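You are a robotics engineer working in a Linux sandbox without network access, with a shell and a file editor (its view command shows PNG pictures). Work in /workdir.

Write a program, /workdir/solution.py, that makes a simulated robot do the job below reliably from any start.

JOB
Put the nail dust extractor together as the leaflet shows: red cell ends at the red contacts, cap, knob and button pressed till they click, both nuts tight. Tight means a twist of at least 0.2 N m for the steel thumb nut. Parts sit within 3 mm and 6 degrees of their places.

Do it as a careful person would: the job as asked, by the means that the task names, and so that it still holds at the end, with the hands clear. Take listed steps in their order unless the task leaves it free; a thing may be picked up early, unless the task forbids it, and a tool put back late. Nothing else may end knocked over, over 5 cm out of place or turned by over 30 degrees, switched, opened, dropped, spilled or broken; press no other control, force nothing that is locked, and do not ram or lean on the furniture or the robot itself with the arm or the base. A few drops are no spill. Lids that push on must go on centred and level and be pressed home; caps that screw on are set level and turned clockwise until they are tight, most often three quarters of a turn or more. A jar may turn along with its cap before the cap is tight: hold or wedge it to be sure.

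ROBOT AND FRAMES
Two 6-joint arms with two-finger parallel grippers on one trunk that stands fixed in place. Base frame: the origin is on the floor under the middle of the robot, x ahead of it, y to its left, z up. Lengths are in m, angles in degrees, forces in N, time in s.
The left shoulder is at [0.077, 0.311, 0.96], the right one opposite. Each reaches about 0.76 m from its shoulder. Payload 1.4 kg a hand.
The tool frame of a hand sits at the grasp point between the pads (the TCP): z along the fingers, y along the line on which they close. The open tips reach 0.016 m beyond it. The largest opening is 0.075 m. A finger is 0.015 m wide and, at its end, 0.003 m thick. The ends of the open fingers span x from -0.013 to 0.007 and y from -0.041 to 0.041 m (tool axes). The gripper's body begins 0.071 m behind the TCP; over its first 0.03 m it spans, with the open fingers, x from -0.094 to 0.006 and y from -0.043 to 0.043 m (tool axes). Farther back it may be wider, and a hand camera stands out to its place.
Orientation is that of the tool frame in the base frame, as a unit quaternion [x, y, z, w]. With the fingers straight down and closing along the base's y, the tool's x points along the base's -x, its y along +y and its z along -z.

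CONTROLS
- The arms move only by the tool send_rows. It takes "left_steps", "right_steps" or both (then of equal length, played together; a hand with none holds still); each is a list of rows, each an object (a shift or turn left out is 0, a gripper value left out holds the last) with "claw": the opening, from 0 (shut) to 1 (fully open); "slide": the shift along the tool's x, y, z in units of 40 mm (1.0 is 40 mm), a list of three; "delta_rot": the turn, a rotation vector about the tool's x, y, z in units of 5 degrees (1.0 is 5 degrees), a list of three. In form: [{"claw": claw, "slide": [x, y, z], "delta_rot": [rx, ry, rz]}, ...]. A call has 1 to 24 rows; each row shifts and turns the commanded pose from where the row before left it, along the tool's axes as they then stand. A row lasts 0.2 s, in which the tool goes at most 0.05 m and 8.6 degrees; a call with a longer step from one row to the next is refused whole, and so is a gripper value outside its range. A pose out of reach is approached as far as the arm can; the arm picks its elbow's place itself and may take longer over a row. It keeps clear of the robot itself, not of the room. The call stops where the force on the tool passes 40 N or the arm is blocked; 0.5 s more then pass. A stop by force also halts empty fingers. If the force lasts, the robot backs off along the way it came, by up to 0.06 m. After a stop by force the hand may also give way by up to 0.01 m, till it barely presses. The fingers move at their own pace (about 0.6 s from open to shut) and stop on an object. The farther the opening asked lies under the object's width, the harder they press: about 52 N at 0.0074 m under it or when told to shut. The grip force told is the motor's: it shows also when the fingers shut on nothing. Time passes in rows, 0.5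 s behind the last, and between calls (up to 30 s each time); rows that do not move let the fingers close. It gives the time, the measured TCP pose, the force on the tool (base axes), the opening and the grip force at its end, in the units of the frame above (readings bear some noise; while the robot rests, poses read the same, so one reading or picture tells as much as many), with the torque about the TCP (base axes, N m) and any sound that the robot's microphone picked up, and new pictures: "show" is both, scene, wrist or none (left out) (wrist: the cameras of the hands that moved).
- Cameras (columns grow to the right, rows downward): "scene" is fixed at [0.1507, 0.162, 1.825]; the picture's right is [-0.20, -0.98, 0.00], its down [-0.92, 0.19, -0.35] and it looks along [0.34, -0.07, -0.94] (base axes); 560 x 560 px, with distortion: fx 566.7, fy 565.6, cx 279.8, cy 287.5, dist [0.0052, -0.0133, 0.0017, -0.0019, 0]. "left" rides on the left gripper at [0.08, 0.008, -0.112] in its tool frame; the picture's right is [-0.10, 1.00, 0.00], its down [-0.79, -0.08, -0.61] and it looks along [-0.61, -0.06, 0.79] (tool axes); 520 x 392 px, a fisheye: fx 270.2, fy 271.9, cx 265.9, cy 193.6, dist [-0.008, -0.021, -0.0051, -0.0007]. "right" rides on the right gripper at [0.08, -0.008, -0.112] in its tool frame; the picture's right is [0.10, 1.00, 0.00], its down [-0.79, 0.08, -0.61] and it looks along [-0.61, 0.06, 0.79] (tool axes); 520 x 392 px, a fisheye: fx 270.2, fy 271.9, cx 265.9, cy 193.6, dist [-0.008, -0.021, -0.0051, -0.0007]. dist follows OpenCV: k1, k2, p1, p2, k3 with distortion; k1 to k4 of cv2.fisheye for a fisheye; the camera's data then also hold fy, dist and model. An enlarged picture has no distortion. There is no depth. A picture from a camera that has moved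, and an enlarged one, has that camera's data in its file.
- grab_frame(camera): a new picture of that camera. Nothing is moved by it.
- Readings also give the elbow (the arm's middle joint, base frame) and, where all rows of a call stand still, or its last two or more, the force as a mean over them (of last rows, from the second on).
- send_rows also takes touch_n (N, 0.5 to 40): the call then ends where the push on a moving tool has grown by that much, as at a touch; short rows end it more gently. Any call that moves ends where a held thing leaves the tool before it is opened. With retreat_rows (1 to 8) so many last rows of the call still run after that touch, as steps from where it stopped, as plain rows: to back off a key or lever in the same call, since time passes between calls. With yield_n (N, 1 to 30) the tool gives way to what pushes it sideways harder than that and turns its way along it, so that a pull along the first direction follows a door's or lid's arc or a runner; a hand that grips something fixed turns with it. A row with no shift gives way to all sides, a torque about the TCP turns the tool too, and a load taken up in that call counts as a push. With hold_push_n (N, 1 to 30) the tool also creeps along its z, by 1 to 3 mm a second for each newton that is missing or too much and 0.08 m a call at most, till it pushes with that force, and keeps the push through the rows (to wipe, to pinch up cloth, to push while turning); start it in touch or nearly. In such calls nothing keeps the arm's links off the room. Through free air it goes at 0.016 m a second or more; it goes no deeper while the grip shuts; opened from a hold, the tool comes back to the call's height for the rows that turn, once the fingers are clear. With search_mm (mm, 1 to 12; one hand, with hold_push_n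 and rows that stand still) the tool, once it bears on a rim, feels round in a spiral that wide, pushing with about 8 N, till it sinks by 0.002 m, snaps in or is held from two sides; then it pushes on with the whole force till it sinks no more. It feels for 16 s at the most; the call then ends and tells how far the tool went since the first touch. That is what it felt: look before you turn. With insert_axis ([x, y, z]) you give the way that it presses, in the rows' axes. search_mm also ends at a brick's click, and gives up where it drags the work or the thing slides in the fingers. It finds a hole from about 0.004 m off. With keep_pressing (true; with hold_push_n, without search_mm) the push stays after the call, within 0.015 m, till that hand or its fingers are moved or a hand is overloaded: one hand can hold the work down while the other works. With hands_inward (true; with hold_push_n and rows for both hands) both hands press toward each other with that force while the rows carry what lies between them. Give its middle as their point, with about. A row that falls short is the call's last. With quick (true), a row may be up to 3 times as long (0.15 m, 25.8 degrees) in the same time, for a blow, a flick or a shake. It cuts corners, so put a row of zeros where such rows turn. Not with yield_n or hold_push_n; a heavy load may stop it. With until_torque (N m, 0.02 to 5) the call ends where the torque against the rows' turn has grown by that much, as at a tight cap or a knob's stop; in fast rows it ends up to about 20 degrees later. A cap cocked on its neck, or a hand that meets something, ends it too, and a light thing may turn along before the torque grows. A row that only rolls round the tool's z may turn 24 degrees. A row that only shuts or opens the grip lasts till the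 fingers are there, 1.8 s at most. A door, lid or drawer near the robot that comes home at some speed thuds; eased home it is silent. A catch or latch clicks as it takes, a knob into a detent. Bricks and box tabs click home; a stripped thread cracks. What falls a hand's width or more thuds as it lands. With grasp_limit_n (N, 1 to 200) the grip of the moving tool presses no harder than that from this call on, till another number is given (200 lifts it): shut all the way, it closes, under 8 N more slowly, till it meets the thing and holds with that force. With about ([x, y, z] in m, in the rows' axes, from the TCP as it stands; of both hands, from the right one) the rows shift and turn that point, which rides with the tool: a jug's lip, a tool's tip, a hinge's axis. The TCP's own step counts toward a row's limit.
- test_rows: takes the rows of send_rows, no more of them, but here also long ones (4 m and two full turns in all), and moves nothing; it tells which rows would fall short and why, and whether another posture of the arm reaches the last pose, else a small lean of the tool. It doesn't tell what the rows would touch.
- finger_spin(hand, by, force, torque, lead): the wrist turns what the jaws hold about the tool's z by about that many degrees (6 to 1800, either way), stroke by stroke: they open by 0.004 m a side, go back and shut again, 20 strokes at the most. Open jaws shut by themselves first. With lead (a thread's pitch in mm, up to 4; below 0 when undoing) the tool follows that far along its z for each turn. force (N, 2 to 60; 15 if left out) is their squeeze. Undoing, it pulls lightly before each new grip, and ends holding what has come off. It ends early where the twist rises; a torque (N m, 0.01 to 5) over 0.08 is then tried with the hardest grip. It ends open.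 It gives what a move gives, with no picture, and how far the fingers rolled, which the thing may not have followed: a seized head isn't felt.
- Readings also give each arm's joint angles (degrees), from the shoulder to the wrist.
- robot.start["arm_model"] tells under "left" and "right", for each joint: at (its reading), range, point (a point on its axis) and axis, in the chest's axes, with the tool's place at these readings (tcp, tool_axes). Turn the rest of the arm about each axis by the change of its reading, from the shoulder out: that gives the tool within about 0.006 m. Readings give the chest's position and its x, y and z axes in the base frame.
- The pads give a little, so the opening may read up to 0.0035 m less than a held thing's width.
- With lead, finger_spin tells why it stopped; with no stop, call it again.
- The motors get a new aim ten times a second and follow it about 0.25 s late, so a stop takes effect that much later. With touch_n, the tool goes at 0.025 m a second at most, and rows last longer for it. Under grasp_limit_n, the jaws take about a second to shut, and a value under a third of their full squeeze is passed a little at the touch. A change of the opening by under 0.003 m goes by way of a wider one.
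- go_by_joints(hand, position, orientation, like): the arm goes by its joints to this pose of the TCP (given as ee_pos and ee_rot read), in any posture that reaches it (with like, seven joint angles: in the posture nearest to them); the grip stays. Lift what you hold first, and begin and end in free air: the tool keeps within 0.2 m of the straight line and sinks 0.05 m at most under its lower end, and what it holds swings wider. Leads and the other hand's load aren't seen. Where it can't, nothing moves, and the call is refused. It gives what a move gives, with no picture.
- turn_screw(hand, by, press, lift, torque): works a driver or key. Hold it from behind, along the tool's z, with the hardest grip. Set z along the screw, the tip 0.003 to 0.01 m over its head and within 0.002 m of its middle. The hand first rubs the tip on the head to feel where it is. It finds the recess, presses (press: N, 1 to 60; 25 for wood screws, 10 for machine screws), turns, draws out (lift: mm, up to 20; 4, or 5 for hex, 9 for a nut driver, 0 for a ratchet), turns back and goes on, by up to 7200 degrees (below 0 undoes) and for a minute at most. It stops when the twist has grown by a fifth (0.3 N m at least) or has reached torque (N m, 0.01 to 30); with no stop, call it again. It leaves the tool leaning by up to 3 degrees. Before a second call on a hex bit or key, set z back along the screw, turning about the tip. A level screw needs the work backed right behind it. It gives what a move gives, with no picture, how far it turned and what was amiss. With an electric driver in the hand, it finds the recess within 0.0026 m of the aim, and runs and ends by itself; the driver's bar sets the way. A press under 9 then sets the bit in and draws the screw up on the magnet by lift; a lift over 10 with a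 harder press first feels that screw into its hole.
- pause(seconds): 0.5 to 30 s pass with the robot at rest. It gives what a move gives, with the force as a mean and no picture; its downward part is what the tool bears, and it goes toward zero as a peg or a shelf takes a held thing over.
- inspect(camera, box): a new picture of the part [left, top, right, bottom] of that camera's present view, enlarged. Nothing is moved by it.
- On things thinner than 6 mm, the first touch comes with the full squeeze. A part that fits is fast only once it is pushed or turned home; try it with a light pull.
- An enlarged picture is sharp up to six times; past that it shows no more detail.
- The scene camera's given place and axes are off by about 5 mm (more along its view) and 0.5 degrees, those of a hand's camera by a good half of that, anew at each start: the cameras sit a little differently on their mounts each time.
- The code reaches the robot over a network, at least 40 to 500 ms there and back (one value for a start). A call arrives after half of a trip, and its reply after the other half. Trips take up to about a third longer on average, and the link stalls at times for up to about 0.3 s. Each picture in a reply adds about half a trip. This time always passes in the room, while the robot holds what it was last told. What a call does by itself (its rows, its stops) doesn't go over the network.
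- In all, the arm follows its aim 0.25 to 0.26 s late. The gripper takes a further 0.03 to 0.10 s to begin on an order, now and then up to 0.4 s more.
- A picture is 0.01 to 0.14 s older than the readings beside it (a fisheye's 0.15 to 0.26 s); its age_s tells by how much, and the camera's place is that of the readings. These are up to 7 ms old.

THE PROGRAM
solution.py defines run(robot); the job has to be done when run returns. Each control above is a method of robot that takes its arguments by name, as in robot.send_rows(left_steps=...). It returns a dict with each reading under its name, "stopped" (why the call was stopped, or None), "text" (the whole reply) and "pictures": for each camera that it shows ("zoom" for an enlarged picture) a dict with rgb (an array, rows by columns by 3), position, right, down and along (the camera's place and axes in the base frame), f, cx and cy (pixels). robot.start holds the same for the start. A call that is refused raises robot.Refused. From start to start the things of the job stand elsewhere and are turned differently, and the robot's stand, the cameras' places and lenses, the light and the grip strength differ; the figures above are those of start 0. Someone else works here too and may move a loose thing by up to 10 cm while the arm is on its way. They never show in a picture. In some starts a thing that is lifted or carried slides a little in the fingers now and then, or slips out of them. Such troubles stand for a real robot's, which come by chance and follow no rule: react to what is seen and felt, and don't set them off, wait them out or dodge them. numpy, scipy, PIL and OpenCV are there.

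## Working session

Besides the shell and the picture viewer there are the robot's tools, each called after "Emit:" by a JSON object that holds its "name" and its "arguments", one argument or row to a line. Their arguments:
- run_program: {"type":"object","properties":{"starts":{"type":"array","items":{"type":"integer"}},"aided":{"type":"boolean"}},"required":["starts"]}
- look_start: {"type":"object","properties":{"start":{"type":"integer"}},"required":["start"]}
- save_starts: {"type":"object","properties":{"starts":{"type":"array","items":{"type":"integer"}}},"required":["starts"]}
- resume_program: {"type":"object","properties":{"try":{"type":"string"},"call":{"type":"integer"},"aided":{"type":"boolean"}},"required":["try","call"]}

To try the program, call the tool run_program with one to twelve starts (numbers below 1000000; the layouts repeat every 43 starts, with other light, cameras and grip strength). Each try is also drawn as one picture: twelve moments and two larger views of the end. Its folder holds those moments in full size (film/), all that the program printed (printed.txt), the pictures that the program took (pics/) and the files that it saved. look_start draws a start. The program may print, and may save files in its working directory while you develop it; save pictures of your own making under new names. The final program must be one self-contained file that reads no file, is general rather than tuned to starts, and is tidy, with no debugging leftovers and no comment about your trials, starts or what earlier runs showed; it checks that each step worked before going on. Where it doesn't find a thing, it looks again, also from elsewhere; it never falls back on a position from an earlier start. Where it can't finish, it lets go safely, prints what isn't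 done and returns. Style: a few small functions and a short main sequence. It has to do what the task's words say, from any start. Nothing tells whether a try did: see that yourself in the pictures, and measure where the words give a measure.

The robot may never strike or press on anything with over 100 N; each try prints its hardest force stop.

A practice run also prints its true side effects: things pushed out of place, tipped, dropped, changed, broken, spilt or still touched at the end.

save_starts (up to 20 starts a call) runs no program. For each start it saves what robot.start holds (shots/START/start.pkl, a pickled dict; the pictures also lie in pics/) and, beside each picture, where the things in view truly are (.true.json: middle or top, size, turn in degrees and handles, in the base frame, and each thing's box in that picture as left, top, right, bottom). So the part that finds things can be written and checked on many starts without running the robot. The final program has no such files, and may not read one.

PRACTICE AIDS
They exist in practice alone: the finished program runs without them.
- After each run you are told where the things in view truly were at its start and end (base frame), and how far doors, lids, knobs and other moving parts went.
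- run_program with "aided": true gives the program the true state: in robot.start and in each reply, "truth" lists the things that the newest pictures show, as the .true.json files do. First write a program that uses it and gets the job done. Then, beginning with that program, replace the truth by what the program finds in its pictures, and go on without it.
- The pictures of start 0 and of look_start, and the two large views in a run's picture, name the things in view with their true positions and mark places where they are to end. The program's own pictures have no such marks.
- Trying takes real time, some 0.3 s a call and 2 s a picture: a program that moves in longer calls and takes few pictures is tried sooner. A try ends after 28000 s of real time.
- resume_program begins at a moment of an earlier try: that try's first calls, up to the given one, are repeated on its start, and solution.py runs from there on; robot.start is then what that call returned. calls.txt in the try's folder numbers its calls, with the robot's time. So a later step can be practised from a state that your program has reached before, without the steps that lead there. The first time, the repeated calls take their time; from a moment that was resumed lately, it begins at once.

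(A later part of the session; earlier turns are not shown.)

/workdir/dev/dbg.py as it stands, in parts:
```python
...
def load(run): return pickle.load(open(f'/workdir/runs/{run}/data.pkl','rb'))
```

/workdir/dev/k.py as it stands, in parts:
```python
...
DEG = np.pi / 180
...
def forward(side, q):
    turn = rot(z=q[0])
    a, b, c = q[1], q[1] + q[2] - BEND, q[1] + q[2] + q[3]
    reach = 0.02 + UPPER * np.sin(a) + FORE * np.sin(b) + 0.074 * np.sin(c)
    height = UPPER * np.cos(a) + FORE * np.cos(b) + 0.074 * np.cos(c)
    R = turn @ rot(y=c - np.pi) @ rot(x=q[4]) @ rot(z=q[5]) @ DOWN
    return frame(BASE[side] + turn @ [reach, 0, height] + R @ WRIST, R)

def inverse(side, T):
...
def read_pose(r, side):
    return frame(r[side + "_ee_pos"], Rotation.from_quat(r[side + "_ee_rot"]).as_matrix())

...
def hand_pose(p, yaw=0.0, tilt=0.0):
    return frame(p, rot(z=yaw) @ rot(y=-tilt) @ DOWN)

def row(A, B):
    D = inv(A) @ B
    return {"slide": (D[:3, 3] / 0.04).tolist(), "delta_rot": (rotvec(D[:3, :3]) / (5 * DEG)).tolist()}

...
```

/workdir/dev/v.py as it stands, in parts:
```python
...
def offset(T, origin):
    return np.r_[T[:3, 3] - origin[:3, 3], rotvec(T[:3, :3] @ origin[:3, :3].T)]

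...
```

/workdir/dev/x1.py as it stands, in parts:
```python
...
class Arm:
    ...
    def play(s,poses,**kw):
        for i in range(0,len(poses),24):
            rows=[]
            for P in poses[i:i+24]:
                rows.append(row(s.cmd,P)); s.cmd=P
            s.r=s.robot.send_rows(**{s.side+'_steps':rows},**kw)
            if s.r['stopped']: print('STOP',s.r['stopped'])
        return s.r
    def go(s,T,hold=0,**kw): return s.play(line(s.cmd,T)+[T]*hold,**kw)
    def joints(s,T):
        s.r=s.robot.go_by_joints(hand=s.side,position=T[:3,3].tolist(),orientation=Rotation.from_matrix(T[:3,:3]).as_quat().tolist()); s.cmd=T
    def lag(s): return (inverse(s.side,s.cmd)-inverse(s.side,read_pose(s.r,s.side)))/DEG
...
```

```bash
cd /workdir/dev; cat m3.py; cat m2.py; cat x1.py; cat dbg.py mont.py; cat g.py; cat m5.py m6.py m7.py
```

```text
from dbg import *
from g import *
import sys
def search(sh,T,view,radius,yaws):
    top=sh.points[:,2].max(); size=np.linalg.norm(sh.points[:,:2],axis=1).max(); cell=max(.0007,size/45)
    c=T[:3,3]+[0,0,top*.7]; h=int((size+top)/cell); r=int(radius/cell)
    F=edge_field(*plan_view(view,c,h+r,cell)); best=(-1,None)
    for y in yaws:
        Ty=frame(T[:3,3],rot(z=y*DEG)@T[:3,:3])
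        S=cv2.matchTemplate(F,stencil(sh,Ty,view.pose[:3,3],c,h,cell),cv2.TM_CCORR)
        _,s,_,(i,j)=cv2.minMaxLoc(S)
        if s>best[0]: best=s,frame(Ty[:3,3]+[(i-r)*cell,(j-r)*cell,0],Ty[:3,:3])
    return best
def G_(p): return type('P',(),p)
def motor(p):
    g=G_(p); return [box(19,19,0,g.h),drum(g.rd,g.h,g.hd),drum(g.rs,g.hd,g.ht-.8),drum(g.rs,g.ht-.8,g.ht,top=g.rs-.8)]
def capm(r):
    def f(p):
        g=G_(p); return [drum(r,0,g.h1),drum(r,g.h1,g.h,top=g.rt)]
    return f
def ring(r,n=24):
    def f(p):
        g=G_(p); return [drum(r,0,g.h,n=n),drum(g.ri,g.h,g.h+.02)]
    return f
def cell(p):
    g=G_(p); return [s[...,[2,0,1]]+[0,0,.007] for s in (drum(7,-g.l,g.m),drum(7,g.m,g.l),drum(1,g.l,g.l+1))]
def rest(p):
    g=G_(p); return [box(48,g.w,0,g.h),box(g.a,g.b,g.h,g.h1),box(g.a,g.b,g.h1,42,top=(g.a-g.c,g.b-g.c))]
def filt(p):
    g=G_(p); return [w for s in (1,-1) for w in (box(g.t/2,59.5,0,g.h,(s*(g.w-g.t/2),0)),box(g.w,g.t/2,0,g.h,(0,s*(59.5-g.t/2))))]+[box(g.w-1,58,0,g.h-4)][:0]
def fram(p):
    g=G_(p); S=[box(g.bl,g.bw,g.zs,g.hb),box(g.bl,g.bw,0,g.zs)][:1]
    for s in (1,-1):
        S+=[box(70,(84-g.yi)/2,0,g.h,(0,s*(84+g.yi)/2)),box((70-g.xi)/2,g.yi,0,g.h,(s*(70+g.xi)/2,0)),drum(g.rh,g.h,g.h+.02,(0,s*74))]
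    return S+[box(g.sw,g.yi,0,g.zs,(k*g.sp,0)) for k in np.arange(6)-2.5]
def gril(p):
    g=G_(p); S=[box(g.fw,g.fl,g.h,g.hf)]
    for s in (1,-1):
        S+=[box(70,(84-g.yi)/2,0,g.h,(0,s*(84+g.yi)/2)),box((70-g.xi)/2,g.yi,0,g.h,(s*(70+g.xi)/2,0)),drum(g.rh,g.h,g.h+.02,(0,s*74))]
    return S+[box(g.sw,g.yi,g.zs,g.h,(k*g.sp,0)) for k in np.arange(11)-5]
def fan(p):
    g=G_(p); S=[drum(g.r,0,18),drum(g.rh,18,18.02)]
    b=np.array([[[x,-w+c,z-d],[x,w+c,z+d],[x,w+c,z+d-t],[x,-w+c,z-d-t]] for x,w,z,d,t,c in((10,g.w0,g.z0,g.d0,2,g.c0),(g.R,g.w1,g.z1,g.d1,1,0))])/1000
    return S+[b@rot(z=k*2*np.pi/7).T for k in range(7)]
M={'fan motor':(motor,dict(h=20,rd=12,hd=22,rs=2.5,ht=46),range(0,90,5)),
'yellow fan cap':(capm(8),dict(h1=10,h=12,rt=6),[0]),'power button':(capm(8.5),dict(h1=12,h=14,rt=7),[0]),'speed knob':(capm(11.7),dict(h1=15,h=17,rt=10),[0]),
'rubber washer':(ring(9.5),dict(h=8,ri=3.3),[0]),'steel thumb nut':(ring(13,12),dict(h=13,ri=3.2),range(0,30,5)),
'battery cell':(cell,dict(l=24.5,m=12),None),'wrist rest':(rest,dict(w=28,h=28,a=47,b=27,h1=39,c=3),range(0,180,4)),
'pleated filter':(filt,dict(t=2,w=27,h=16),range(0,180,4)),
'filter frame':(fram,dict(bl=60,bw=6,zs=3,hb=20,yi=62,xi=60,h=12,rh=3.7,sw=2.5,sp=17),range(-8,9,2)),
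'copper grille':(gril,dict(fw=3,fl=17,h=10,hf=25,yi=66,xi=62,rh=3.7,sw=3,zs=6,sp=11),range(-8,9,2)),
'fan wheel':(fan,dict(r=12,rh=2.8,w0=3,z0=7,d0=5,c0=0,R=50,w1=12,z1=6,d1=4),range(0,52,3))}
if __name__=='__main__':
  ims=[]
  for name in sys.argv[1:] or M:
    build,p0,yaws=M[name]; G=[]
    for run in ('005_start16','005_start17'):
        D=load(run)
        for s in D['shots']:
            if s['tag']!=name: continue
            t=[t for t in D['start']['truth'] if np.allclose(t['centre'],s['P'])][0]
            v=View(s['pic'],blockers=[(gripper(.075),read_pose(s['r'],s['side']),.002)])
            T=frame([*s['P'][:2],s['P'][2]-t['size'][2]/2]); sh=Shape(build(p0),.001)
            sc,T=search(sh,T,v,.025,yaws or range(0,360,6))
            F=firmness([.02,.02,.006],[4+t['tilt'],4+t['tilt'],10]); T1,su,_=fit(sh,T,[v],F,(10,6,4,3,2))
            G.append([T1,[v],F,T]); print('  %.2f %.2f'%(sc,su),end='')
    print('\n',name); p=bundle(build,p0,G,(8,6,4,3,3,2,2,1.5,1.2),spacing=.001)
    sh=Shape(build(p),.001 if t['size'][0]<.06 else .002); ims+=[draw(g[1][0],[(sh,g[0])])[::-1,::-1] for g in G[1:4:2]]
  mont(ims,6 if len(ims)>8 else 4,'/tmp/m.png',340 if len(ims)>8 else None)
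from dbg import *
from g import *
P0=dict(zc=26,zw=56,t=3,xn=-25,pcx=-79,px=24,py=44,zp=30,s=23,si=19.5,sm=21.5,zs=11,zsm=9,zf=4,scx=45,sty=75,rs=3,rp=7,zt=87,pegy=70,zpeg=36,rpeg=3,
 v0=-11,v1=67.5,vp=10,vw=1.7,vz0=12,vz1=42,cx=11,cy=28,cl=6,cw=2.3,cz=42,czm=39,ctl=5,ctw=1,my=17,mx=3.3,mw=3,mz=40,mzm=38,mt=2,ox=20.3)
def housing(p):
    g=type('P',(),p)
    bx=(115-g.xn)/2; cx=(115+g.xn)/2
    S=[box((g.xn+115)/2,84,0,g.zc,((g.xn-115)/2,0)),box(bx-.3,83.7,0,g.zf,(cx,0))]
    for s in (1,-1):
        S+=[box(bx,g.t/2,0,g.zw,(cx,s*(84-g.t/2))),box(g.t/2,84,0,g.zw,(cx+s*(bx-g.t/2),0))]
        S+=[drum(g.rp,g.zf,g.zw,(g.scx,s*g.sty)),drum(g.rs,g.zw,103,(g.scx,s*g.sty)),drum(g.rs,103,104,(g.scx,s*g.sty),top=g.rs-1)]
        S+=[drum(g.rpeg,g.zc,g.zpeg,(g.pcx,s*g.pegy))]
        w=(g.s-g.si)/2; m=(g.s+g.si)/2
        S+=[box(g.s,w,g.zf,g.zs,(g.scx,s*m)),box(w,g.s,g.zf,g.zs,(g.scx+s*m,0))]
        for k in range(4):
            for v in (g.v0,g.v1): S+=[box(g.vw,g.t/2+.12,g.vz0,g.vz1,(v+g.vp*k+g.vw,s*(84-g.t/2)))]
        for e in (1,-1):
            S+=[box(g.cl,g.cw,g.zp,g.czm,(g.pcx+e*g.cx,s*g.cy)),box(g.cl,g.cw,g.czm,g.cz,(g.pcx+e*g.cx,s*g.cy),top=(g.ctl,g.ctw))]
        S+=[box(g.mx,g.mw,g.zp,g.mzm,(g.pcx,s*g.my)),box(g.mx,g.mw,g.mzm,g.mz,(g.pcx,s*g.my),top=(g.mt,g.mt))]
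    return S+[box(g.px,g.py,g.zc,g.zp,(g.pcx,0))]
def groups(run,H):
    d=load(run)['shots']; G=[]
    for i,s in enumerate(d):
        if s['tag']!='housing': continue
        B=[(gripper(.075),read_pose(s['r'],s['side']),.003)]
        V=[View(x['pic'],blockers=B) for x in d[i:i+4] if x['r']['time_s']==s['r']['time_s']]
        G.append([H,V,firmness(.03,8),H,s])
    return G
def coarse(sh,g):
    best=None
    pivot=read_pose(g[4]['r'],g[4]['side'])[:3,3]
    for a in (-4,0,4):
      for b in (-3,0,3):
        for c in (-3,0,3):
            R=rot(b*DEG,c*DEG,a*DEG); T=frame(pivot-R@pivot,R)@g[0]
            T,s,_=fit(sh,T,g[1][:1],g[2],(12,8,5,3,1.5),g[3])
            if best is None or s>best[0]: best=s,T
    g[0]=best[1]; return best[0]
if __name__=='__main__':
    G=groups('005_start16',frame((.413,-.03,.746)))+groups('005_start17',frame((.525,.026,.746),rot(z=175*DEG)))
    sh=Shape(housing(P0),.003)
    print([round(float(coarse(sh,g)),2) for g in G])
    p=bundle(housing,P0,G,(6,4,4,3,2,2,1.5,1.2))
    pickle.dump((p,[g[0] for g in G]),open('/tmp/h.pkl','wb'))
    sh=Shape(housing(p),.001)
    mont([draw(v,[(sh,g[0])]) for g in (G[2],G[4]) for v in g[1][:3]],3,'/tmp/m.png')
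    for g in G:
        s=g[4]; R=read_pose(s['r'],s['side']); Tt=g[3]@inv(g[0])@R
        print(s['side'],(read_q(s['r'],s['side'])/DEG).round(0),'err tool',(R[:3,:3].T@offset(Tt,R).reshape(2,3).T).T.ravel()*[1e3,1e3,1e3,57.3,57.3,57.3],'dq',(inverse(s['side'],Tt)-inverse(s['side'],R)).round(4)/DEG)
import sys,time,pickle; sys.path.insert(0,'/workdir/dev')
from k import *
np.set_printoptions(precision=2,suppress=True,linewidth=200)
class Arm:
    def __init__(s,robot,side):
        s.robot,s.side=robot,side; s.r=robot.start; s.cmd=read_pose(s.r,side)
    def play(s,poses,**kw):
        for i in range(0,len(poses),24):
            rows=[]
            for P in poses[i:i+24]:
                rows.append(row(s.cmd,P)); s.cmd=P
            s.r=s.robot.send_rows(**{s.side+'_steps':rows},**kw)
            if s.r['stopped']: print('STOP',s.r['stopped'])
        return s.r
    def go(s,T,hold=0,**kw): return s.play(line(s.cmd,T)+[T]*hold,**kw)
    def joints(s,T):
        s.r=s.robot.go_by_joints(hand=s.side,position=T[:3,3].tolist(),orientation=Rotation.from_matrix(T[:3,:3]).as_quat().tolist()); s.cmd=T
    def lag(s): return (inverse(s.side,s.cmd)-inverse(s.side,read_pose(s.r,s.side)))/DEG
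def reach_ok(side,T,m=0):
    q=inverse(side,T)
    return np.all(q>LOW+m) and np.all(q<HIGH-m) and np.linalg.norm(forward(side,q)[:3,3]-T[:3,3])<1e-4
CAM={'left':frame((.08,.008,-.112),np.array([[-.1,1,0],[-.79,-.08,-.61],[-.61,-.06,.79]]).T)}
def cam_of(pic): return frame(pic['position'],np.array([pic['right'],pic['down'],pic['along']]).T)
def fish(pic,d):
    d=np.atleast_2d(d); r=np.hypot(d[:,0],d[:,1])+1e-9; t=np.arctan2(r,d[:,2]); k=pic['dist']
    t=t*(1+k[0]*t**2+k[1]*t**4+k[2]*t**6+k[3]*t**8)
    return np.c_[pic['cx']+pic['f']*t*d[:,0]/r,pic['cy']+pic['fy']*t*d[:,1]/r]
def zoom_at(robot,a,P,radius):
    pic=robot.start['pictures'][a.side]
    mount=inv(read_pose(robot.start,a.side))@cam_of(pic)
    C=read_pose(a.r,a.side)@mount
    d=(inv(C)@np.r_[P,1])[:3]
    u=fish(pic,d)[0]; h=max(43,pic['f']*np.arctan(radius/np.linalg.norm(d)))
    box=[max(0,u[0]-h),max(0,u[1]-h),min(520,u[0]+h),min(392,u[1]+h)]
    return robot.inspect(camera=a.side,box=[int(b) for b in box])['pictures']['zoom']
from v import *
from mont import mont
import pickle
np.set_printoptions(precision=3,suppress=True,linewidth=200)
def draw(view,items,scale=1):
    im=cv2.resize(view.rgb[:,:,::-1].copy(),None,fx=scale,fy=scale,interpolation=cv2.INTER_CUBIC)
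    im=(255*(im/255.)**.75).astype(np.uint8)
    for k,(sh,T) in enumerate(items):
        _,_,uv,n=view.edges(sh,T,5000)
        for p in (uv+.5)*scale-.5: cv2.circle(im,tuple((p*16).astype(int)),12,[(255,0,255),(0,255,255),(255,255,0)][k%3],-1,cv2.LINE_AA,4)
    return im
def grid(im,step=50):
    im=im.copy()
    for v in range(0,im.shape[1],step):
        cv2.line(im,(v,0),(v,6),(0,255,255));cv2.putText(im,str(v),(v,16),0,.3,(0,255,255))
        cv2.line(im,(0,v),(6,v),(0,255,255));cv2.putText(im,str(v),(8,v),0,.3,(0,255,255))
    return im
def bundle(build,p0,groups,widths,free=None,spacing=.002,hold=3.0):
    """groups: list of [T, views, firm, prior]; adjusts parameters (mm) and poses together."""
    p=dict(p0); keys=[k for k in p if free is None or k in free]; base=Shape(build(p),spacing)
    for width in widths:
        sh=Shape(build(p),like=base)
        D=np.stack([(Shape(build({**p,k:p[k]+.01}),like=base).points-sh.points)/.01 for k in keys],-1)
        n=len(keys)+6*len(groups); Js=[];Ps=[];Ss=[]
        for gi,g in enumerate(groups):
            for v in g[1]:
                i,pts,uv,nor=v.edges(sh,g[0])
                if not len(i): continue
                pl,st=v.peaks(uv,nor,int(3*width+2)); J6=v.slopes(pts,nor,g[0][:3,3])
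                J=np.zeros((len(i),n)); J[:,:len(keys)]=np.einsum('nj,njk->nk',J6[:,:3]@g[0][:3,:3],D[i]); J[:,len(keys)+6*gi:][:,:6]=J6
                Js.append(J);Ps.append(pl);Ss.append(st)
        J,pl,st=map(np.concatenate,(Js,Ps,Ss)); F=np.zeros((n,n)); away=np.zeros(n)
        F[range(len(keys)),range(len(keys))]=1/hold**2; away[:len(keys)]=[p[k]-p0[k] for k in keys]
        for gi,g in enumerate(groups):
            s=slice(len(keys)+6*gi,len(keys)+6*gi+6); F[s,s]=g[2]; away[s]=offset(g[0],g[3])
        x=np.zeros(n)
        for _ in range(6):
            aim,tr=matches(pl,st,J@x,width); w=tr/width**2/4; A=(J.T*w)@J+F
            x=np.linalg.solve(A,J.T@(w*aim)-F@away)
        for j,k in enumerate(keys): p[k]+=x[j]
        for gi,g in enumerate(groups): g[0]=moved(g[0],x[len(keys)+6*gi:][:6])
    sd=np.sqrt(np.diag(np.linalg.inv(A)))
    print('support %.2f'%tr.mean(),' '.join('%s=%.2f(%.2f)'%(k,p[k],sd[j]) for j,k in enumerate(keys)))
    return p
def load(run): return pickle.load(open(f'/workdir/runs/{run}/data.pkl','rb'))
import sys,cv2,numpy as np
def mont(ims,cols,out,size=None,labels=None):
    ims=[cv2.imread(i) if isinstance(i,str) else i for i in ims]
    if size: ims=[cv2.resize(i,None,fx=size/max(i.shape[:2]),fy=size/max(i.shape[:2]),interpolation=cv2.INTER_AREA if size<max(i.shape[:2]) else cv2.INTER_CUBIC) for i in ims]
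    H=max(i.shape[0] for i in ims);W=max(i.shape[1] for i in ims)
    rows=(len(ims)+cols-1)//cols
    m=np.zeros((rows*H,cols*W,3),np.uint8)
    for k,i in enumerate(ims):
        m[k//cols*H:k//cols*H+i.shape[0],k%cols*W:k%cols*W+i.shape[1]]=i
        if labels: cv2.putText(m,str(labels[k]),(k%cols*W+4,k//cols*H+16),0,.5,(0,255,255),1)
    cv2.imwrite(out,m)
if __name__=='__main__':
    import os
    mont(sys.argv[3:],int(sys.argv[1]),'/tmp/m.png',int(sys.argv[2]) or None,[os.path.basename(f)[:-4] for f in sys.argv[3:]])
from v import *
def finger(opening, sign):
    """One finger and its slide in the tool frame, generously outlined, in mm."""
    y = opening * 500
    ring = lambda x0, x1, thick, z: [[x0, sign * y, z], [x1, sign * y, z], [x1, sign * (y + thick), z], [x0, sign * (y + thick), z]]
    levels = [ring(-8, 6, 3.5, 16.5), ring(-26, 7, 9, -12), ring(-94, 7, 30, -71)]
    return [np.array(pair) / 1000 for pair in zip(levels, levels[1:])]
def gripper(opening):
    return Shape(finger(opening, 1) + finger(opening, -1) + [box(50, 60, -250, -69, (-44, 0))], 1)
from dbg import *
def fingers(p,opening):
    g=type('P',(),p); S=[]
    for sign in (1,-1):
        y=opening*500
        ring=lambda x0,x1,i,t0,t1,z:[[x0,sign*(y+i),z],[x1,sign*(y+i),z],[x1,sign*(y+t1),z],[x0,sign*(y+t0),z]]
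        L=[ring(g.a0,g.b0,g.i0,g.t0,g.t0,g.z0),ring(g.a1,g.b1,g.i1,g.t1-2,g.t1,g.z1),ring(g.a2,g.b2,g.i2,g.t2-8,g.t2,-45)]
        S+=[np.array(x)/1000 for x in zip(L,L[1:])]
    return S
p0=dict(a0=-2,b0=6,i0=0,t0=2.5,z0=16,a1=-17,b1=6,i1=0,t1=7,z1=-6,a2=-60,b2=6,i2=1,t2=20)
if __name__=='__main__':
    ims=[]
    d=load('006_start12')['shots']
    for i in (0,1,2):
        s=d[i];v=View(s['pic']); ims.append(grid(draw(v,[(Shape(fingers(p0,s['r'][s['side']+'_grip_width']),.001),read_pose(s['r'],s['side']))])))
        print(s['r'][s['side']+'_grip_width'])
    st=pickle.load(open('../shots/19/start.pkl','rb'))['pictures']['scene']['rgb']
    ims.append(cv2.resize((255*(st[20:220,220:420,::-1]/255)**.5).astype(np.uint8),(520,520),interpolation=cv2.INTER_CUBIC))
    a=cv2.imread('/tmp/m.png'); mont(ims,4,'/tmp/m.png'); cv2.imwrite('/tmp/m.png',np.vstack([a,cv2.imread('/tmp/m.png')]))
from m5 import *
from scipy.optimize import least_squares
V=[]
for run in ('006_start19','006_start18','006_start12'):
    d=load(run)['shots']
    for side in ('left','right'):
        V.append([(s['r'][side+'_grip_width'],View(s['pic'],inv(read_pose(s['r'],side))@camera_pose(s['pic']))) for s in d if s['tag']=='finger' and s['side']==side])
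        print(V[-1][0][1].pose[:3].round(4).ravel()) if run=='006_start19' else 0
keys=[k for k in p0 if k not in('z0','b1','b2','i0')]; p=dict(p0); Ts=[np.eye(4) for _ in V]; F6=firmness(.002,.25)
for width in (14,10,8,6,4,3,2,2,1.5,1.5):
    n=len(keys)+6*len(V); Js=[];Ps=[];Ss=[]
    for gi,g in enumerate(V):
        for o,v in g:
            base=Shape(fingers(p0,o),.001); sh=Shape(fingers(p,o),like=base); sh.sharp[:]=False
            D=np.stack([(Shape(fingers({**p,k:p[k]+.01},o),like=base).points-sh.points)/.01 for k in keys],-1)
            i,pts,uv,nor=v.edges(sh,Ts[gi]); pl,st=v.peaks(uv,nor,int(3*width+2)); J6=v.slopes(pts,nor,Ts[gi][:3,3])
            J=np.zeros((len(i),n)); J[:,:len(keys)]=np.einsum('nj,njk->nk',J6[:,:3],D[i]); J[:,len(keys)+6*gi:][:,:6]=J6
            Js.append(J);Ps.append(pl);Ss.append(st**3)
    J,pl,st=map(np.concatenate,(Js,Ps,Ss)); F=np.zeros((n,n)); away=np.zeros(n)
    F[range(len(keys)),range(len(keys))]=1/1.5**2; away[:len(keys)]=[p[k]-p0[k] for k in keys]
    for gi in range(len(V)):
        s=slice(len(keys)+6*gi,len(keys)+6*gi+6); F[s,s]=F6; away[s]=offset(Ts[gi],np.eye(4))
    x=np.zeros(n)
    for _ in range(6):
        aim,tr=matches(pl,st,J@x,width); w=tr/width**2/20; A=(J.T*w)@J+F; x=np.linalg.solve(A,J.T@(w*aim)-F@away)
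    for j,k in enumerate(keys): p[k]+=x[j]
    Ts=[moved(T,x[len(keys)+6*gi:][:6]) for gi,T in enumerate(Ts)]
print({k:round(float(v),2) for k,v in p.items()},tr.mean())
for T in Ts: print(offset(T,np.eye(4))*[1e3,1e3,1e3,57.3,57.3,57.3])
ims=[]
for o,v in V[4]:
    sh=Shape(fingers(p,o),.001); sh.sharp[:]=False; ims.append(draw(v,[(sh,Ts[4])]))
mont(ims,3,'/tmp/m.png')
# surroundings
def ground(v,u,z=.74):
    w=v.rays(np.array([u],float))[0]; e=v.pose[:3,3]; return (e+w*(z-e[2])/w[2]).round(3)
st=pickle.load(open('../shots/0/start.pkl','rb')); v=View(st['pictures']['scene'])
print('start0 housing .563,.02; leaflet foot',ground(v,(222,208)),ground(v,(405,171)),'wall corner',ground(v,(516,14)),ground(v,(559,60)),'table edge',ground(v,(100,427)),ground(v,(450,352)),'mat',ground(v,(126,385),.746),ground(v,(110,246),.746),ground(v,(430,188),.746))
def tri(*o):
    A=np.zeros((3,3));b=np.zeros(3)
    for s,h,u in o:
        v=View(pickle.load(open(f'../shots/{s}/start.pkl','rb'))['pictures']['scene']); w=unit(v.rays(np.array([u],float))[0]);M=np.eye(3)-np.outer(w,w);A+=M;b+=M@(v.pose[:3,3]-[*h,0])
    return np.linalg.solve(A,b).round(3)
print('leaflet top right rel',tri((0,(.563,.02),(409,27)),(4,(.413,-.08),(174,72)),(5,(.513,.02),(154,37))),'top left',tri((0,(.563,.02),(187,69)),(4,(.413,-.08),(3,116)),(5,(.513,.02),(61,100))))
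print('deck corner',tri((1,(0,0),(320,493)),(4,(0,0),(380,545)),(6,(0,0),(360,473)),(8,(0,0),(318,400))))
from m2 import *
G=groups('005_start16',frame((.413,-.03,.746)))+groups('005_start17',frame((.525,.026,.746),rot(z=175*DEG)))
p,Ts=pickle.load(open('/tmp/h.pkl','rb'))
def jac(side,q):
    T=forward(side,q); return np.array([offset(forward(side,q+1e-5*e),T)/1e-5 for e in np.eye(6)]).T
for sl in (slice(0,6),slice(6,12),slice(12,17),slice(17,21)):
    A=[];b=[]
    for g,T in zip(G[sl],Ts[sl]):
        s=g[4]; side=s['side']; R=read_pose(s['r'],side); q=inverse(side,R); J=jac(side,q); K=np.kron(np.eye(2),R[:3,:3])
        b.append(offset(g[3]@inv(T)@R,R)); lever=np.sin(q[1]),np.sin(q[1]+q[2]-BEND),np.sin(q[1:4].sum())
        A.append(np.c_[J,K,np.eye(6)[:,:3],J[:,1]*lever[0],J[:,1]*lever[1],J[:,2]*lever[1],J[:,3]*lever[2]])
    A=np.vstack(A);b=np.concatenate(b); W=np.tile([1/.0005]*3+[1/(.15*DEG)]*3,len(b)//6)
    for name,sd in (('joints',[2*DEG]*6+[.003]*3+[.3*DEG]*3+[.001]*3+[1e-6]*4),('+flex',[2*DEG]*6+[.003]*3+[.3*DEG]*3+[.001]*3+[.7*DEG]*4),('+tool',[1*DEG]*6+[.003]*3+[3*DEG]*3+[.003]*3+[.7*DEG]*4)):
        sd=np.array(sd); x=np.linalg.solve((A.T*W**2)@A+np.diag(1/sd**2),A.T@(W**2*b)); r=(b-A@x).reshape(-1,6)
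        print(name,'rms',(r.std(0)*[1e3,1e3,1e3,57.3,57.3,57.3]).round(2),'dq',(x[:6]/DEG).round(1),'tool',(x[6:9]*1e3).round(1),(x[9:12]/DEG).round(1),'base',(x[12:15]*1e3).round(1),(x[15:]/DEG).round(1))
```

View /workdir/start0/pics/000_scene.png

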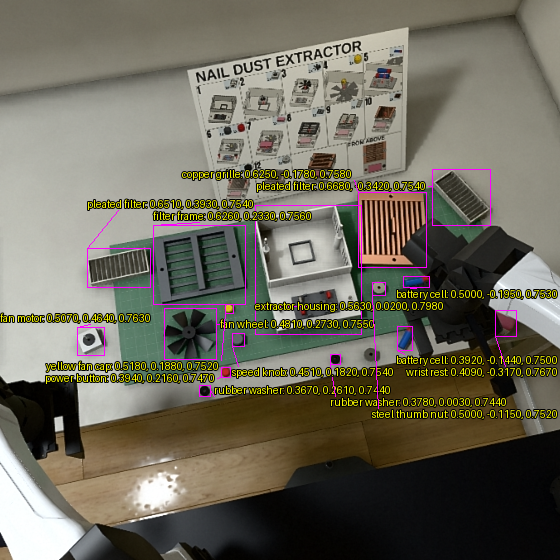

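```bash
cd /workdir; cat solution.py; python -c "
import json;d=json.load(open('start0/pics/000_scene.true.json')) if __import__('os').path.exists('start0/pics/000_scene.true.json') else None;print(d)"; ls shots/0 shots/0/pics; cat shots/0/pics/*scene*.true.json | head -c 3000
```

```text
import sys; sys.path.insert(0,'/workdir/dev')
from x1 import *
def run(robot):
    sys.stdout=open('log.txt','w',buffering=1)
    T=robot.start['truth']; out=[]; fr=[]
    H=[t for t in T if 'hous' in t['name']][0]; hc=np.array(H['centre'])
    arms={s_:Arm(robot,s_) for s_ in ('left','right')}
    def keep(a,tag,pic,P=None): out.append(dict(tag=tag,side=a.side,r={k:v for k,v in a.r.items() if k not in('pictures','truth')},pic=pic,P=P))
    def claw(a,c): a.r=robot.send_rows(**{a.side+'_steps':[{'claw':c}]})
    for side,sg in (('left',1),('right',-1)): arms[side].joints(hand_pose((.25,.45*sg,.97),.3*sg))
    for side,sg in (('left',1),('right',-1)):
        a=arms[side]
        a.go(hand_pose((.42,.3*sg,.88)),2)
        for c in (1,.4,0):
            claw(a,c)
            keep(a,'finger',robot.inspect(camera=side,box=[180,110,360,290] if c==1 else [215,135,315,235])['pictures']['zoom'])
        for x,z,tilt in ((hc[0]-.15,.99,0),(hc[0]+.0,.98,.2)):
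            G=hand_pose((max(.25,x),hc[1]+.27*sg,z),0,tilt)
            while not reach_ok(side,G): tilt+=.05; G=hand_pose(G[:3,3],0,tilt)
            a.go(G,3)
            for b in ([70,10,280,220],[250,10,460,220]): keep(a,'survey',robot.inspect(camera=side,box=b)['pictures']['zoom'])
        if side=='left':
            rng=np.random.default_rng(1); D=np.array([.4,1.05,1.1,1.3,1.15,1.0])*DEG
            for p,tilt in (((.35,.2,.9),0),((.58,.25,.88),.4)):
                G=hand_pose(p,0,tilt); a.joints(G); a.go(G,2)
                for i in range(22):
                    q=inverse(side,read_pose(a.r,side)); e=rng.choice([-1,1],6)*rng.choice([.1,.3,.8],6)*DEG
                    u=e+D*np.sign(e)*rng.uniform(.6,1.3,6); n=1+i%3
                    c0=inverse(side,a.cmd)
                    a.play([forward(side,q+u)]*n+[forward(side,q+e)])
                    fr.append((q,c0,u,e,n,inverse(side,read_pose(a.r,side)),a.r[side+'_contact_force'],a.r[side+'_moment']))
                    if i%5==0:
                        a.r=robot.pause(seconds=2); print('creep',(inverse(side,read_pose(a.r,side))-fr[-1][5])/DEG)
        a.joints(hand_pose((.15,.5*sg,.98),1.0*sg) if side=='right' else hand_pose((.25,.1,1.0),-.5))
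    sp=robot.start['pictures']['scene']; C=cam_of(sp)
    for t in T:
        if t['name'] in ('steel thumb nut','fan wheel','wrist rest','filter frame','copper grille','pleated filter','fan motor'):
            d=(inv(C)@np.r_[t['centre'],1])[:3]; u=d[:2]/d[2]*sp['f']+[sp['cx'],sp['cy']]; h=max(46,sp['f']*max(t['size'])*.65/d[2])
            b=np.clip([u[0]-h,u[1]-h,u[0]+h,u[1]+h],0,560).astype(int).tolist()
            try: keep(a,'scene '+t['name'],robot.inspect(camera='scene',box=b)['pictures']['zoom'],np.array(t['centre']))
            except robot.Refused as e: print(e)
    pickle.dump(dict(shots=out,start=robot.start,fr=fr),open('data.pkl','wb'))
None
shots/0:
pics
start.pkl

shots/0/pics:
000_left.json
000_left.png
000_left.true.json
000_right.json
000_right.png
000_right.true.json
000_scene.json
000_scene.png
000_scene.true.json
{"time_s": 0.0, "things": [{"name": "extractor housing", "centre": [0.563, 0.02, 0.798], "size": [0.168, 0.23, 0.104], "yaw": -90.0, "tilt": 0, "foot_top_z": [0.746, 0.85], "box": [255, 205, 361, 334]}, {"name": "fan motor", "centre": [0.507, 0.464, 0.763], "size": [0.038, 0.038, 0.046], "yaw": 16.0, "tilt": 0, "foot_top_z": [0.74, 0.786], "box": [77, 327, 104, 355]}, {"name": "fan wheel", "centre": [0.481, 0.273, 0.755], "size": [0.1, 0.102, 0.018], "yaw": -85.0, "tilt": 0, "foot_top_z": [0.746, 0.764], "box": [164, 308, 216, 359]}, {"name": "battery cell", "centre": [0.5, -0.195, 0.753], "size": [0.05, 0.014, 0.014], "yaw": -90.0, "tilt": 0, "foot_top_z": [0.746, 0.76], "box": [403, 276, 429, 287]}, {"name": "battery cell", "centre": [0.392, -0.144, 0.75], "size": [0.05, 0.014, 0.014], "yaw": -42.0, "tilt": 10, "foot_top_z": [0.739, 0.761], "box": [397, 326, 412, 350]}, {"name": "wrist rest", "centre": [0.409, -0.317, 0.767], "size": [0.096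, 0.056, 0.042], "yaw": 50.0, "tilt": 0, "foot_top_z": [0.746, 0.788], "box": [495, 310, 516, 336]}, {"name": "filter frame", "centre": [0.626, 0.233, 0.756], "size": [0.168, 0.14, 0.02], "yaw": -90.0, "tilt": 0, "foot_top_z": [0.746, 0.765], "box": [153, 225, 245, 304]}, {"name": "pleated filter", "centre": [0.651, 0.393, 0.754], "size": [0.054, 0.119, 0.016], "yaw": -178.0, "tilt": 0, "foot_top_z": [0.746, 0.762], "box": [87, 248, 150, 287]}, {"name": "pleated filter", "centre": [0.668, -0.342, 0.754], "size": [0.054, 0.119, 0.016], "yaw": -66.0, "tilt": 0, "foot_top_z": [0.746, 0.762], "box": [432, 169, 490, 225]}, {"name": "copper grille", "centre": [0.625, -0.178, 0.758], "size": [0.168, 0.14, 0.025], "yaw": -13.0, "tilt": 0, "foot_top_z": [0.746, 0.771], "box": [358, 192, 426, 267]}, {"name": "rubber washer", "centre": [0.367, 0.261, 0.744], "size": [0.019, 0.019, 0.008], "yaw": -148.0, "tilt": 0, "foot_top_z": [0.74, 0.748], "box": [199, 385, 210, 396]}, {"name": "rubber washer", "centre": [0.378, 0.003, 0.744], "size": [0.019, 0.019, 0.008], "yaw": -142.0, "tilt": 0, "foot_top_z": [0.74, 0.748], "box": [330, 354, 340, 364]}, {"name": "yellow fan cap", "centre": [0.518, 0.188, 0.752], "size": [0.016, 0.016, 0.012], "yaw": 90.0, "tilt": 0, "foot_top_z": [0.746, 0.758], "box": [225, 304, 233, 313]}, {"name": "speed knob", "centre": [0.451, 0.182, 0.754], "size": [0.024, 0.024, 0.017], "yaw": -73.0, "tilt": 0, "foot_top_z": [0.746, 0.763], "box": [232, 333, 244, 346]}, {"name": "power button", "centre": [0.394, 0.216, 0.747], "size": [0.017, 0.017, 0.014], "yaw": 108.0, "tilt": 0, "foot_top_z": [0.74, 0.754], "box": [221, 367, 230, 377]}, {"name": "steel thumb nut", "centre": [0.5, -0.115, 0.752], "size": [0.026, 0.026, 0.013], "yaw": 90.0, "tilt": 0, "foot_top_z": [0.746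, 0.759], "box": [372, 282, 385, 295]}]}
```

```bash
cd /workdir/dev; cat > f2.py <<'E'
from dbg import *
def jac(side,q):
    T=forward(side,q); return np.array([offset(forward(side,q+1e-5*e),T)/1e-5 for e in np.eye(6)]).T
for run in ('006_start19','006_start18','006_start12'):
    fr=load(run)['fr']; X=[];Y=[]
    for q,c0,u,e,n,q1,F,M in fr:
        X.append(q+e-q1); Y.append(jac('left',q1).T@np.r_[F,M])
    X=np.array(X);Y=np.array(Y)
    print(run,'K',np.array([np.polyfit(X[:,j],Y[:,j],1) for j in range(6)]).T,'res',np.array([np.std(Y[:,j]-np.polyval(np.polyfit(X[:,j],Y[:,j],1),X[:,j])) for j in range(6)]),'sdX',X.std(0)/DEG)
    if run=='006_start19':
        for j in (0,1,3,5):
            print('joint',j)
            for n in (1,2,3):
                d=sorted((abs(u[j])/DEG,(q1[j]-q[j])*np.sign(u[j])/DEG) for q,c0,u,e,m,q1,F,M in fr if m==n)
                print(n,' '.join('%.2f:%.2f'%x for x in d))
E
python f2.py; grep -h creep ../runs/006_start19/log.txt | head; python - <<'E'
import sys; sys.path.insert(0,'/workdir/dev')
from dbg import *
d=load('006_start19')['shots']
print(d[0]['r']); print({k:v for k,v in d[0]['pic'].items() if k!='rgb'})
E
```

```text
006_start19 K [[-27.74   -5.834 -36.883 -68.104  -4.14   -2.748]
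 [  0.006   0.07   -0.027   0.038   0.005   0.005]] res [0.257 0.644 1.103 0.826 0.111 0.044] sdX [0.211 0.439 0.306 0.206 0.238 0.268]
joint 0
1 0.35:0.09 0.38:0.03 0.40:-0.24 0.53:-0.01 0.54:0.03 0.58:0.17 0.58:0.12 0.60:0.19 0.71:0.05 0.82:0.04 1.07:0.41 1.09:0.45 1.27:0.47 1.27:0.44 1.31:0.36 1.31:0.51
2 0.38:0.06 0.40:0.18 0.47:0.13 0.52:-0.10 0.52:0.02 0.56:-0.07 0.57:0.21 0.61:0.04 0.73:0.28 0.81:0.16 1.06:0.50 1.09:0.51 1.09:0.52 1.12:0.75
3 0.36:0.13 0.37:-0.07 0.38:-0.05 0.40:0.11 0.42:0.17 0.58:0.01 0.79:0.28 1.12:0.46 1.14:0.74 1.15:0.54 1.18:0.77 1.22:0.44 1.22:0.84 1.23:0.62
joint 1
1 0.82:0.11 0.85:-0.07 0.88:0.12 0.92:0.10 1.23:-0.13 1.24:0.15 1.27:0.03 1.31:0.04 1.38:0.11 1.54:0.09 1.61:0.16 1.62:0.06 1.71:-0.03 1.73:0.08 1.73:0.26 2.10:0.17
2 0.86:-0.12 1.08:-0.02 1.09:0.03 1.12:-0.14 1.18:0.16 1.40:0.05 1.44:-0.08 1.47:0.20 1.49:0.07 1.52:-0.03 1.72:0.16 1.79:0.14 1.93:-0.03 1.94:0.15
3 0.82:-0.03 0.93:0.02 1.00:0.05 1.15:0.20 1.22:0.18 1.30:-0.13 1.40:0.02 1.43:0.01 1.44:0.04 1.67:0.13 1.75:0.20 1.80:0.47 1.89:0.46 1.90:0.18
joint 3
1 0.91:0.04 1.13:0.04 1.26:-0.05 1.36:-0.02 1.36:0.06 1.43:0.10 1.48:0.16 1.53:-0.01 1.54:-0.03 1.68:0.21 1.74:0.15 1.74:0.21 1.80:0.42 1.85:0.14 2.27:0.55 2.38:0.69
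2 1.02:-0.05 1.09:0.17 1.14:0.24 1.21:-0.10 1.36:0.45 1.37:0.08 1.43:0.23 1.60:0.34 1.65:0.56 1.66:0.24 1.78:0.12 1.81:0.38 1.85:0.33 2.23:0.76
3 1.12:0.21 1.17:0.54 1.37:0.23 1.39:0.01 1.47:0.07 1.52:0.10 1.53:0.21 1.57:0.55 1.59:0.11 1.78:0.47 2.09:1.05 2.16:0.89 2.28:1.07 2.46:1.12
joint 5
1 0.72:0.01 0.73:0.03 0.95:-0.04 0.96:0.00 1.14:0.03 1.21:0.01 1.28:0.02 1.28:0.08 1.29:0.02 1.49:0.22 1.55:0.01 1.72:0.38 1.75:0.23 1.93:0.52 2.02:0.37 2.09:0.36
2 0.73:0.04 0.90:-0.01 0.91:0.02 0.99:0.06 1.19:0.14 1.22:0.41 1.30:0.10 1.32:0.41 1.34:0.26 1.42:0.39 1.43:0.36 1.59:0.52 1.73:0.51 2.06:0.80
3 0.72:0.13 0.79:0.07 1.04:0.13 1.04:0.12 1.08:0.14 1.10:0.04 1.13:0.11 1.28:0.27 1.37:0.62 1.49:0.62 1.52:0.82 1.72:0.65 1.78:0.80 2.04:0.84
006_start18 K [[ 20.748  -7.143 -26.515 -15.129  -7.285  -3.163]
 [  0.057   0.182   0.311   0.262   0.017   0.004]] res [0.24  0.675 1.029 0.788 0.093 0.041] sdX [0.09  0.469 0.441 0.281 0.259 0.217]
006_start12 K [[-42.258  -1.417 -55.023   3.782  -5.508  -6.482]
 [  0.031   0.06   -0.117   0.035   0.017  -0.003]] res [0.196 0.694 1.091 0.887 0.097 0.048] sdX [0.192 0.465 0.446 0.287 0.303 0.275]
creep [-0.   -0.01  0.04 -0.03 -0.    0.  ]
creep [ 0.05 -0.03  0.02 -0.02 -0.11 -0.05]
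creep [ 0.    0.01  0.02 -0.02  0.    0.  ]
creep [ 0.03 -0.02  0.06 -0.03  0.   -0.03]
creep [-0.06  0.01 -0.01  0.03  0.11  0.06]
creep [-0.   -0.05  0.16 -0.11  0.    0.  ]
creep [ 0.06 -0.13  0.42 -0.17 -0.03 -0.06]
creep [-0.   -0.    0.02 -0.   -0.   -0.  ]
creep [-0.02  0.04 -0.06  0.03 -0.01 -0.09]
creep [ 0.   -0.   -0.02  0.02  0.    0.  ]
{'stopped': None, 'text': "time_s: 6.6\nleft_ee_pos: [0.4143, 0.3035, 0.8836]\nleft_ee_rot: [0.004, 1.0, 0.0, -0.002]\nleft_contact_force: [-10.0, 1.8, -0.9]\nleft_mean force: [-10.36, 0.82, -0.98]\nleft_moment: [0.0, 0.01, -0.09]\nleft_grip_width: 0.075\nleft_grasp_force: 0.0\nleft_joint angles: [-0.5, 30.7, 0.0, 87.5, 62.0, 90.0, -1.0]\nleft_elbow: [0.215, 0.3011, 1.187]\nright_ee_pos: [0.249, -0.4478, 0.9686]\nright_ee_rot: [0.155, 0.988, 0.008, -0.015]\nright_contact_force: [5.7, -2.6, 2.1]\nright_mean force: [5.7, -2.98, 1.97]\nright_moment: [0.08, 0.07, -0.1]\nright_grip_width: 0.075\nright_grasp_force: 0.1\nright_joint angles: [-35.0, 3.8, 0.0, 103.6, 74.5, 89.9, -17.2]\nright_elbow: [0.091, -0.322, 1.2228]\nleft joints allow a turn about the tool's z of: [120.0, -120.0]\nchest position: [-0.0001, 0.0, 0.9599]\nchest axes: [[1.0, 0.0, 0.0], [0.0, 1.0, 0.0], [0.0, 0.0, 1.0]]", 'time_s': 6.6, 'left_ee_pos': [0.4143, 0.3035, 0.8836], 'left_ee_rot': [0.004, 1.0, 0.0, -0.002], 'left_contact_force': [-10.0, 1.8, -0.9], 'left_mean force': [-10.36, 0.82, -0.98], 'left_moment': [0.0, 0.01, -0.09], 'left_grip_width': 0.075, 'left_grasp_force': 0.0, 'left_joint angles': [-0.5, 30.7, 0.0, 87.5, 62.0, 90.0, -1.0], 'left_elbow': [0.215, 0.3011, 1.187], 'right_ee_pos': [0.249, -0.4478, 0.9686], 'right_ee_rot': [0.155, 0.988, 0.008, -0.015], 'right_contact_force': [5.7, -2.6, 2.1], 'right_mean force': [5.7, -2.98, 1.97], 'right_moment':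 [0.08, 0.07, -0.1], 'right_grip_width': 0.075, 'right_grasp_force': 0.1, 'right_joint angles': [-35.0, 3.8, 0.0, 103.6, 74.5, 89.9, -17.2], 'right_elbow': [0.091, -0.322, 1.2228], "left joints allow a turn about the tool's z of": [120.0, -120.0], 'chest position': [-0.0001, 0.0, 0.9599], 'chest axes': [[1.0, 0.0, 0.0], [0.0, 1.0, 0.0], [0.0, 0.0, 1.0]]}
{'position': array([0.334, 0.312, 0.997]), 'right': array([ 0.107,  0.994, -0.002]), 'down': array([ 0.788, -0.084,  0.61 ]), 'along': array([ 0.606, -0.067, -0.792]), 'f': 715.0, 'cx': 246.9, 'cy': 239.9, 'age_s': 0.213}
```

```bash
cd /workdir
cat > solution.py <<'E'
import sys; sys.path.insert(0,'/workdir/dev')
from x1 import *
def run(robot):
    sys.stdout=open('log.txt','w',buffering=1)
    side='left'; a=Arm(robot,side); rng=np.random.default_rng(int(robot.start['left_ee_pos'][0]*1e4)); out={'dither':[],'press':[]}
    D=np.array([.47,1.3,1.1,1.2,1.1,.95])*DEG*[1,1,-1,1,1,1]
    robot.send_rows(left_steps=[{'claw':0}])
    for p,tilt in (((.38,.25,.88),0),((.58,.25,.9),.4)):
        G=hand_pose(p,0,tilt); a.joints(G); q0=inverse(side,G)
        for rep in range(2):
          for name,amps in (('1x1.6',[1.6,-1.6]*4),('1x2.2',[2.2,-2.2]*4),('1dec',[2.4,-2.4,2.2,-2.2,2,-1.8,1.6,-1.4,1.2,-1]),('2x1.3',[1.3,1.3,-1.3,-1.3]*2),('2dec',[1.7,1.7,-1.6,-1.6,1.4,1.4,-1.25,-1.25,1.1,1.1,-.9,-.9])):
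            q=inverse(side,read_pose(a.r,side)); t=q0+rng.normal(0,.4,6)*DEG
            try: a.play([forward(side,t)]+[forward(side,t+k*D) for k in amps]+[forward(side,t)])
            except robot.Refused as e: print(name,e); a.joints(G); continue
            q1=inverse(side,read_pose(a.r,side)); out['dither'].append((name,q,t,q1)); print(name,(q-t)/DEG,(q1-t)/DEG,(read_pose(a.r,side)[:3,3]-forward(side,t)[:3,3])*1e3,a.r['time_s'],a.r['left_contact_force'])
    T=robot.start['truth']; H=np.array([t for t in T if 'hous' in t['name']][0]['centre'])
    for tilt,own in ((0,1),(.4,1),(0,0)):
        P=np.array([H[0]-.09,H[1]+.045,.8]); a.joints(hand_pose(P+[0,0,.1],0,tilt)); a.go(hand_pose(P,0,tilt),2)
        def log(tag):
            r=a.r; print(tag,'cmd',a.cmd[:3,3]*1e3,'pos',np.array(r['left_ee_pos'])*1e3,'lag',a.lag(),r['left_contact_force'],r['left_moment'],r['stopped'])
            out['press'].append((tag,inverse(side,a.cmd),inverse(side,read_pose(r,side)),r['left_contact_force'],r['left_moment']))
        if own:
            for z in (.79,.78,.775,.77,.765,.76,.755,.75,.76,.77,.78,.79):
                a.go(hand_pose((P[0],P[1],z),0,tilt),1); log(tilt)
                if a.r['stopped']: a.cmd=read_pose(a.r,side); break
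        else:
            for f in (5,10,20):
                a.r=robot.send_rows(left_steps=[{}]*12,hold_push_n=f); log('hold%d'%f); print(a.r['text'][:300])
        a.joints(hand_pose(P+[0,0,.1],0,tilt))
    G=hand_pose((.3,.3,.95)); a.joints(G)
    for yaw in (0,1.2):
      for y in (.3,.1):
        for z in (.77,.82,.87):
            poses=[hand_pose((.4,y,.95),yaw)]+[hand_pose((x,y,z),yaw) for x in np.arange(.4,.15,-.015)]
            c=read_pose(a.r,side); rows=[]
            for Q in poses: rows.append(row(c,Q)); c=Q
            print('test',yaw,y,z,robot.test_rows(left_steps=rows)['text'][:600])
    pickle.dump(out,open('data.pkl','wb'))
E
```

```text
(no output)
```

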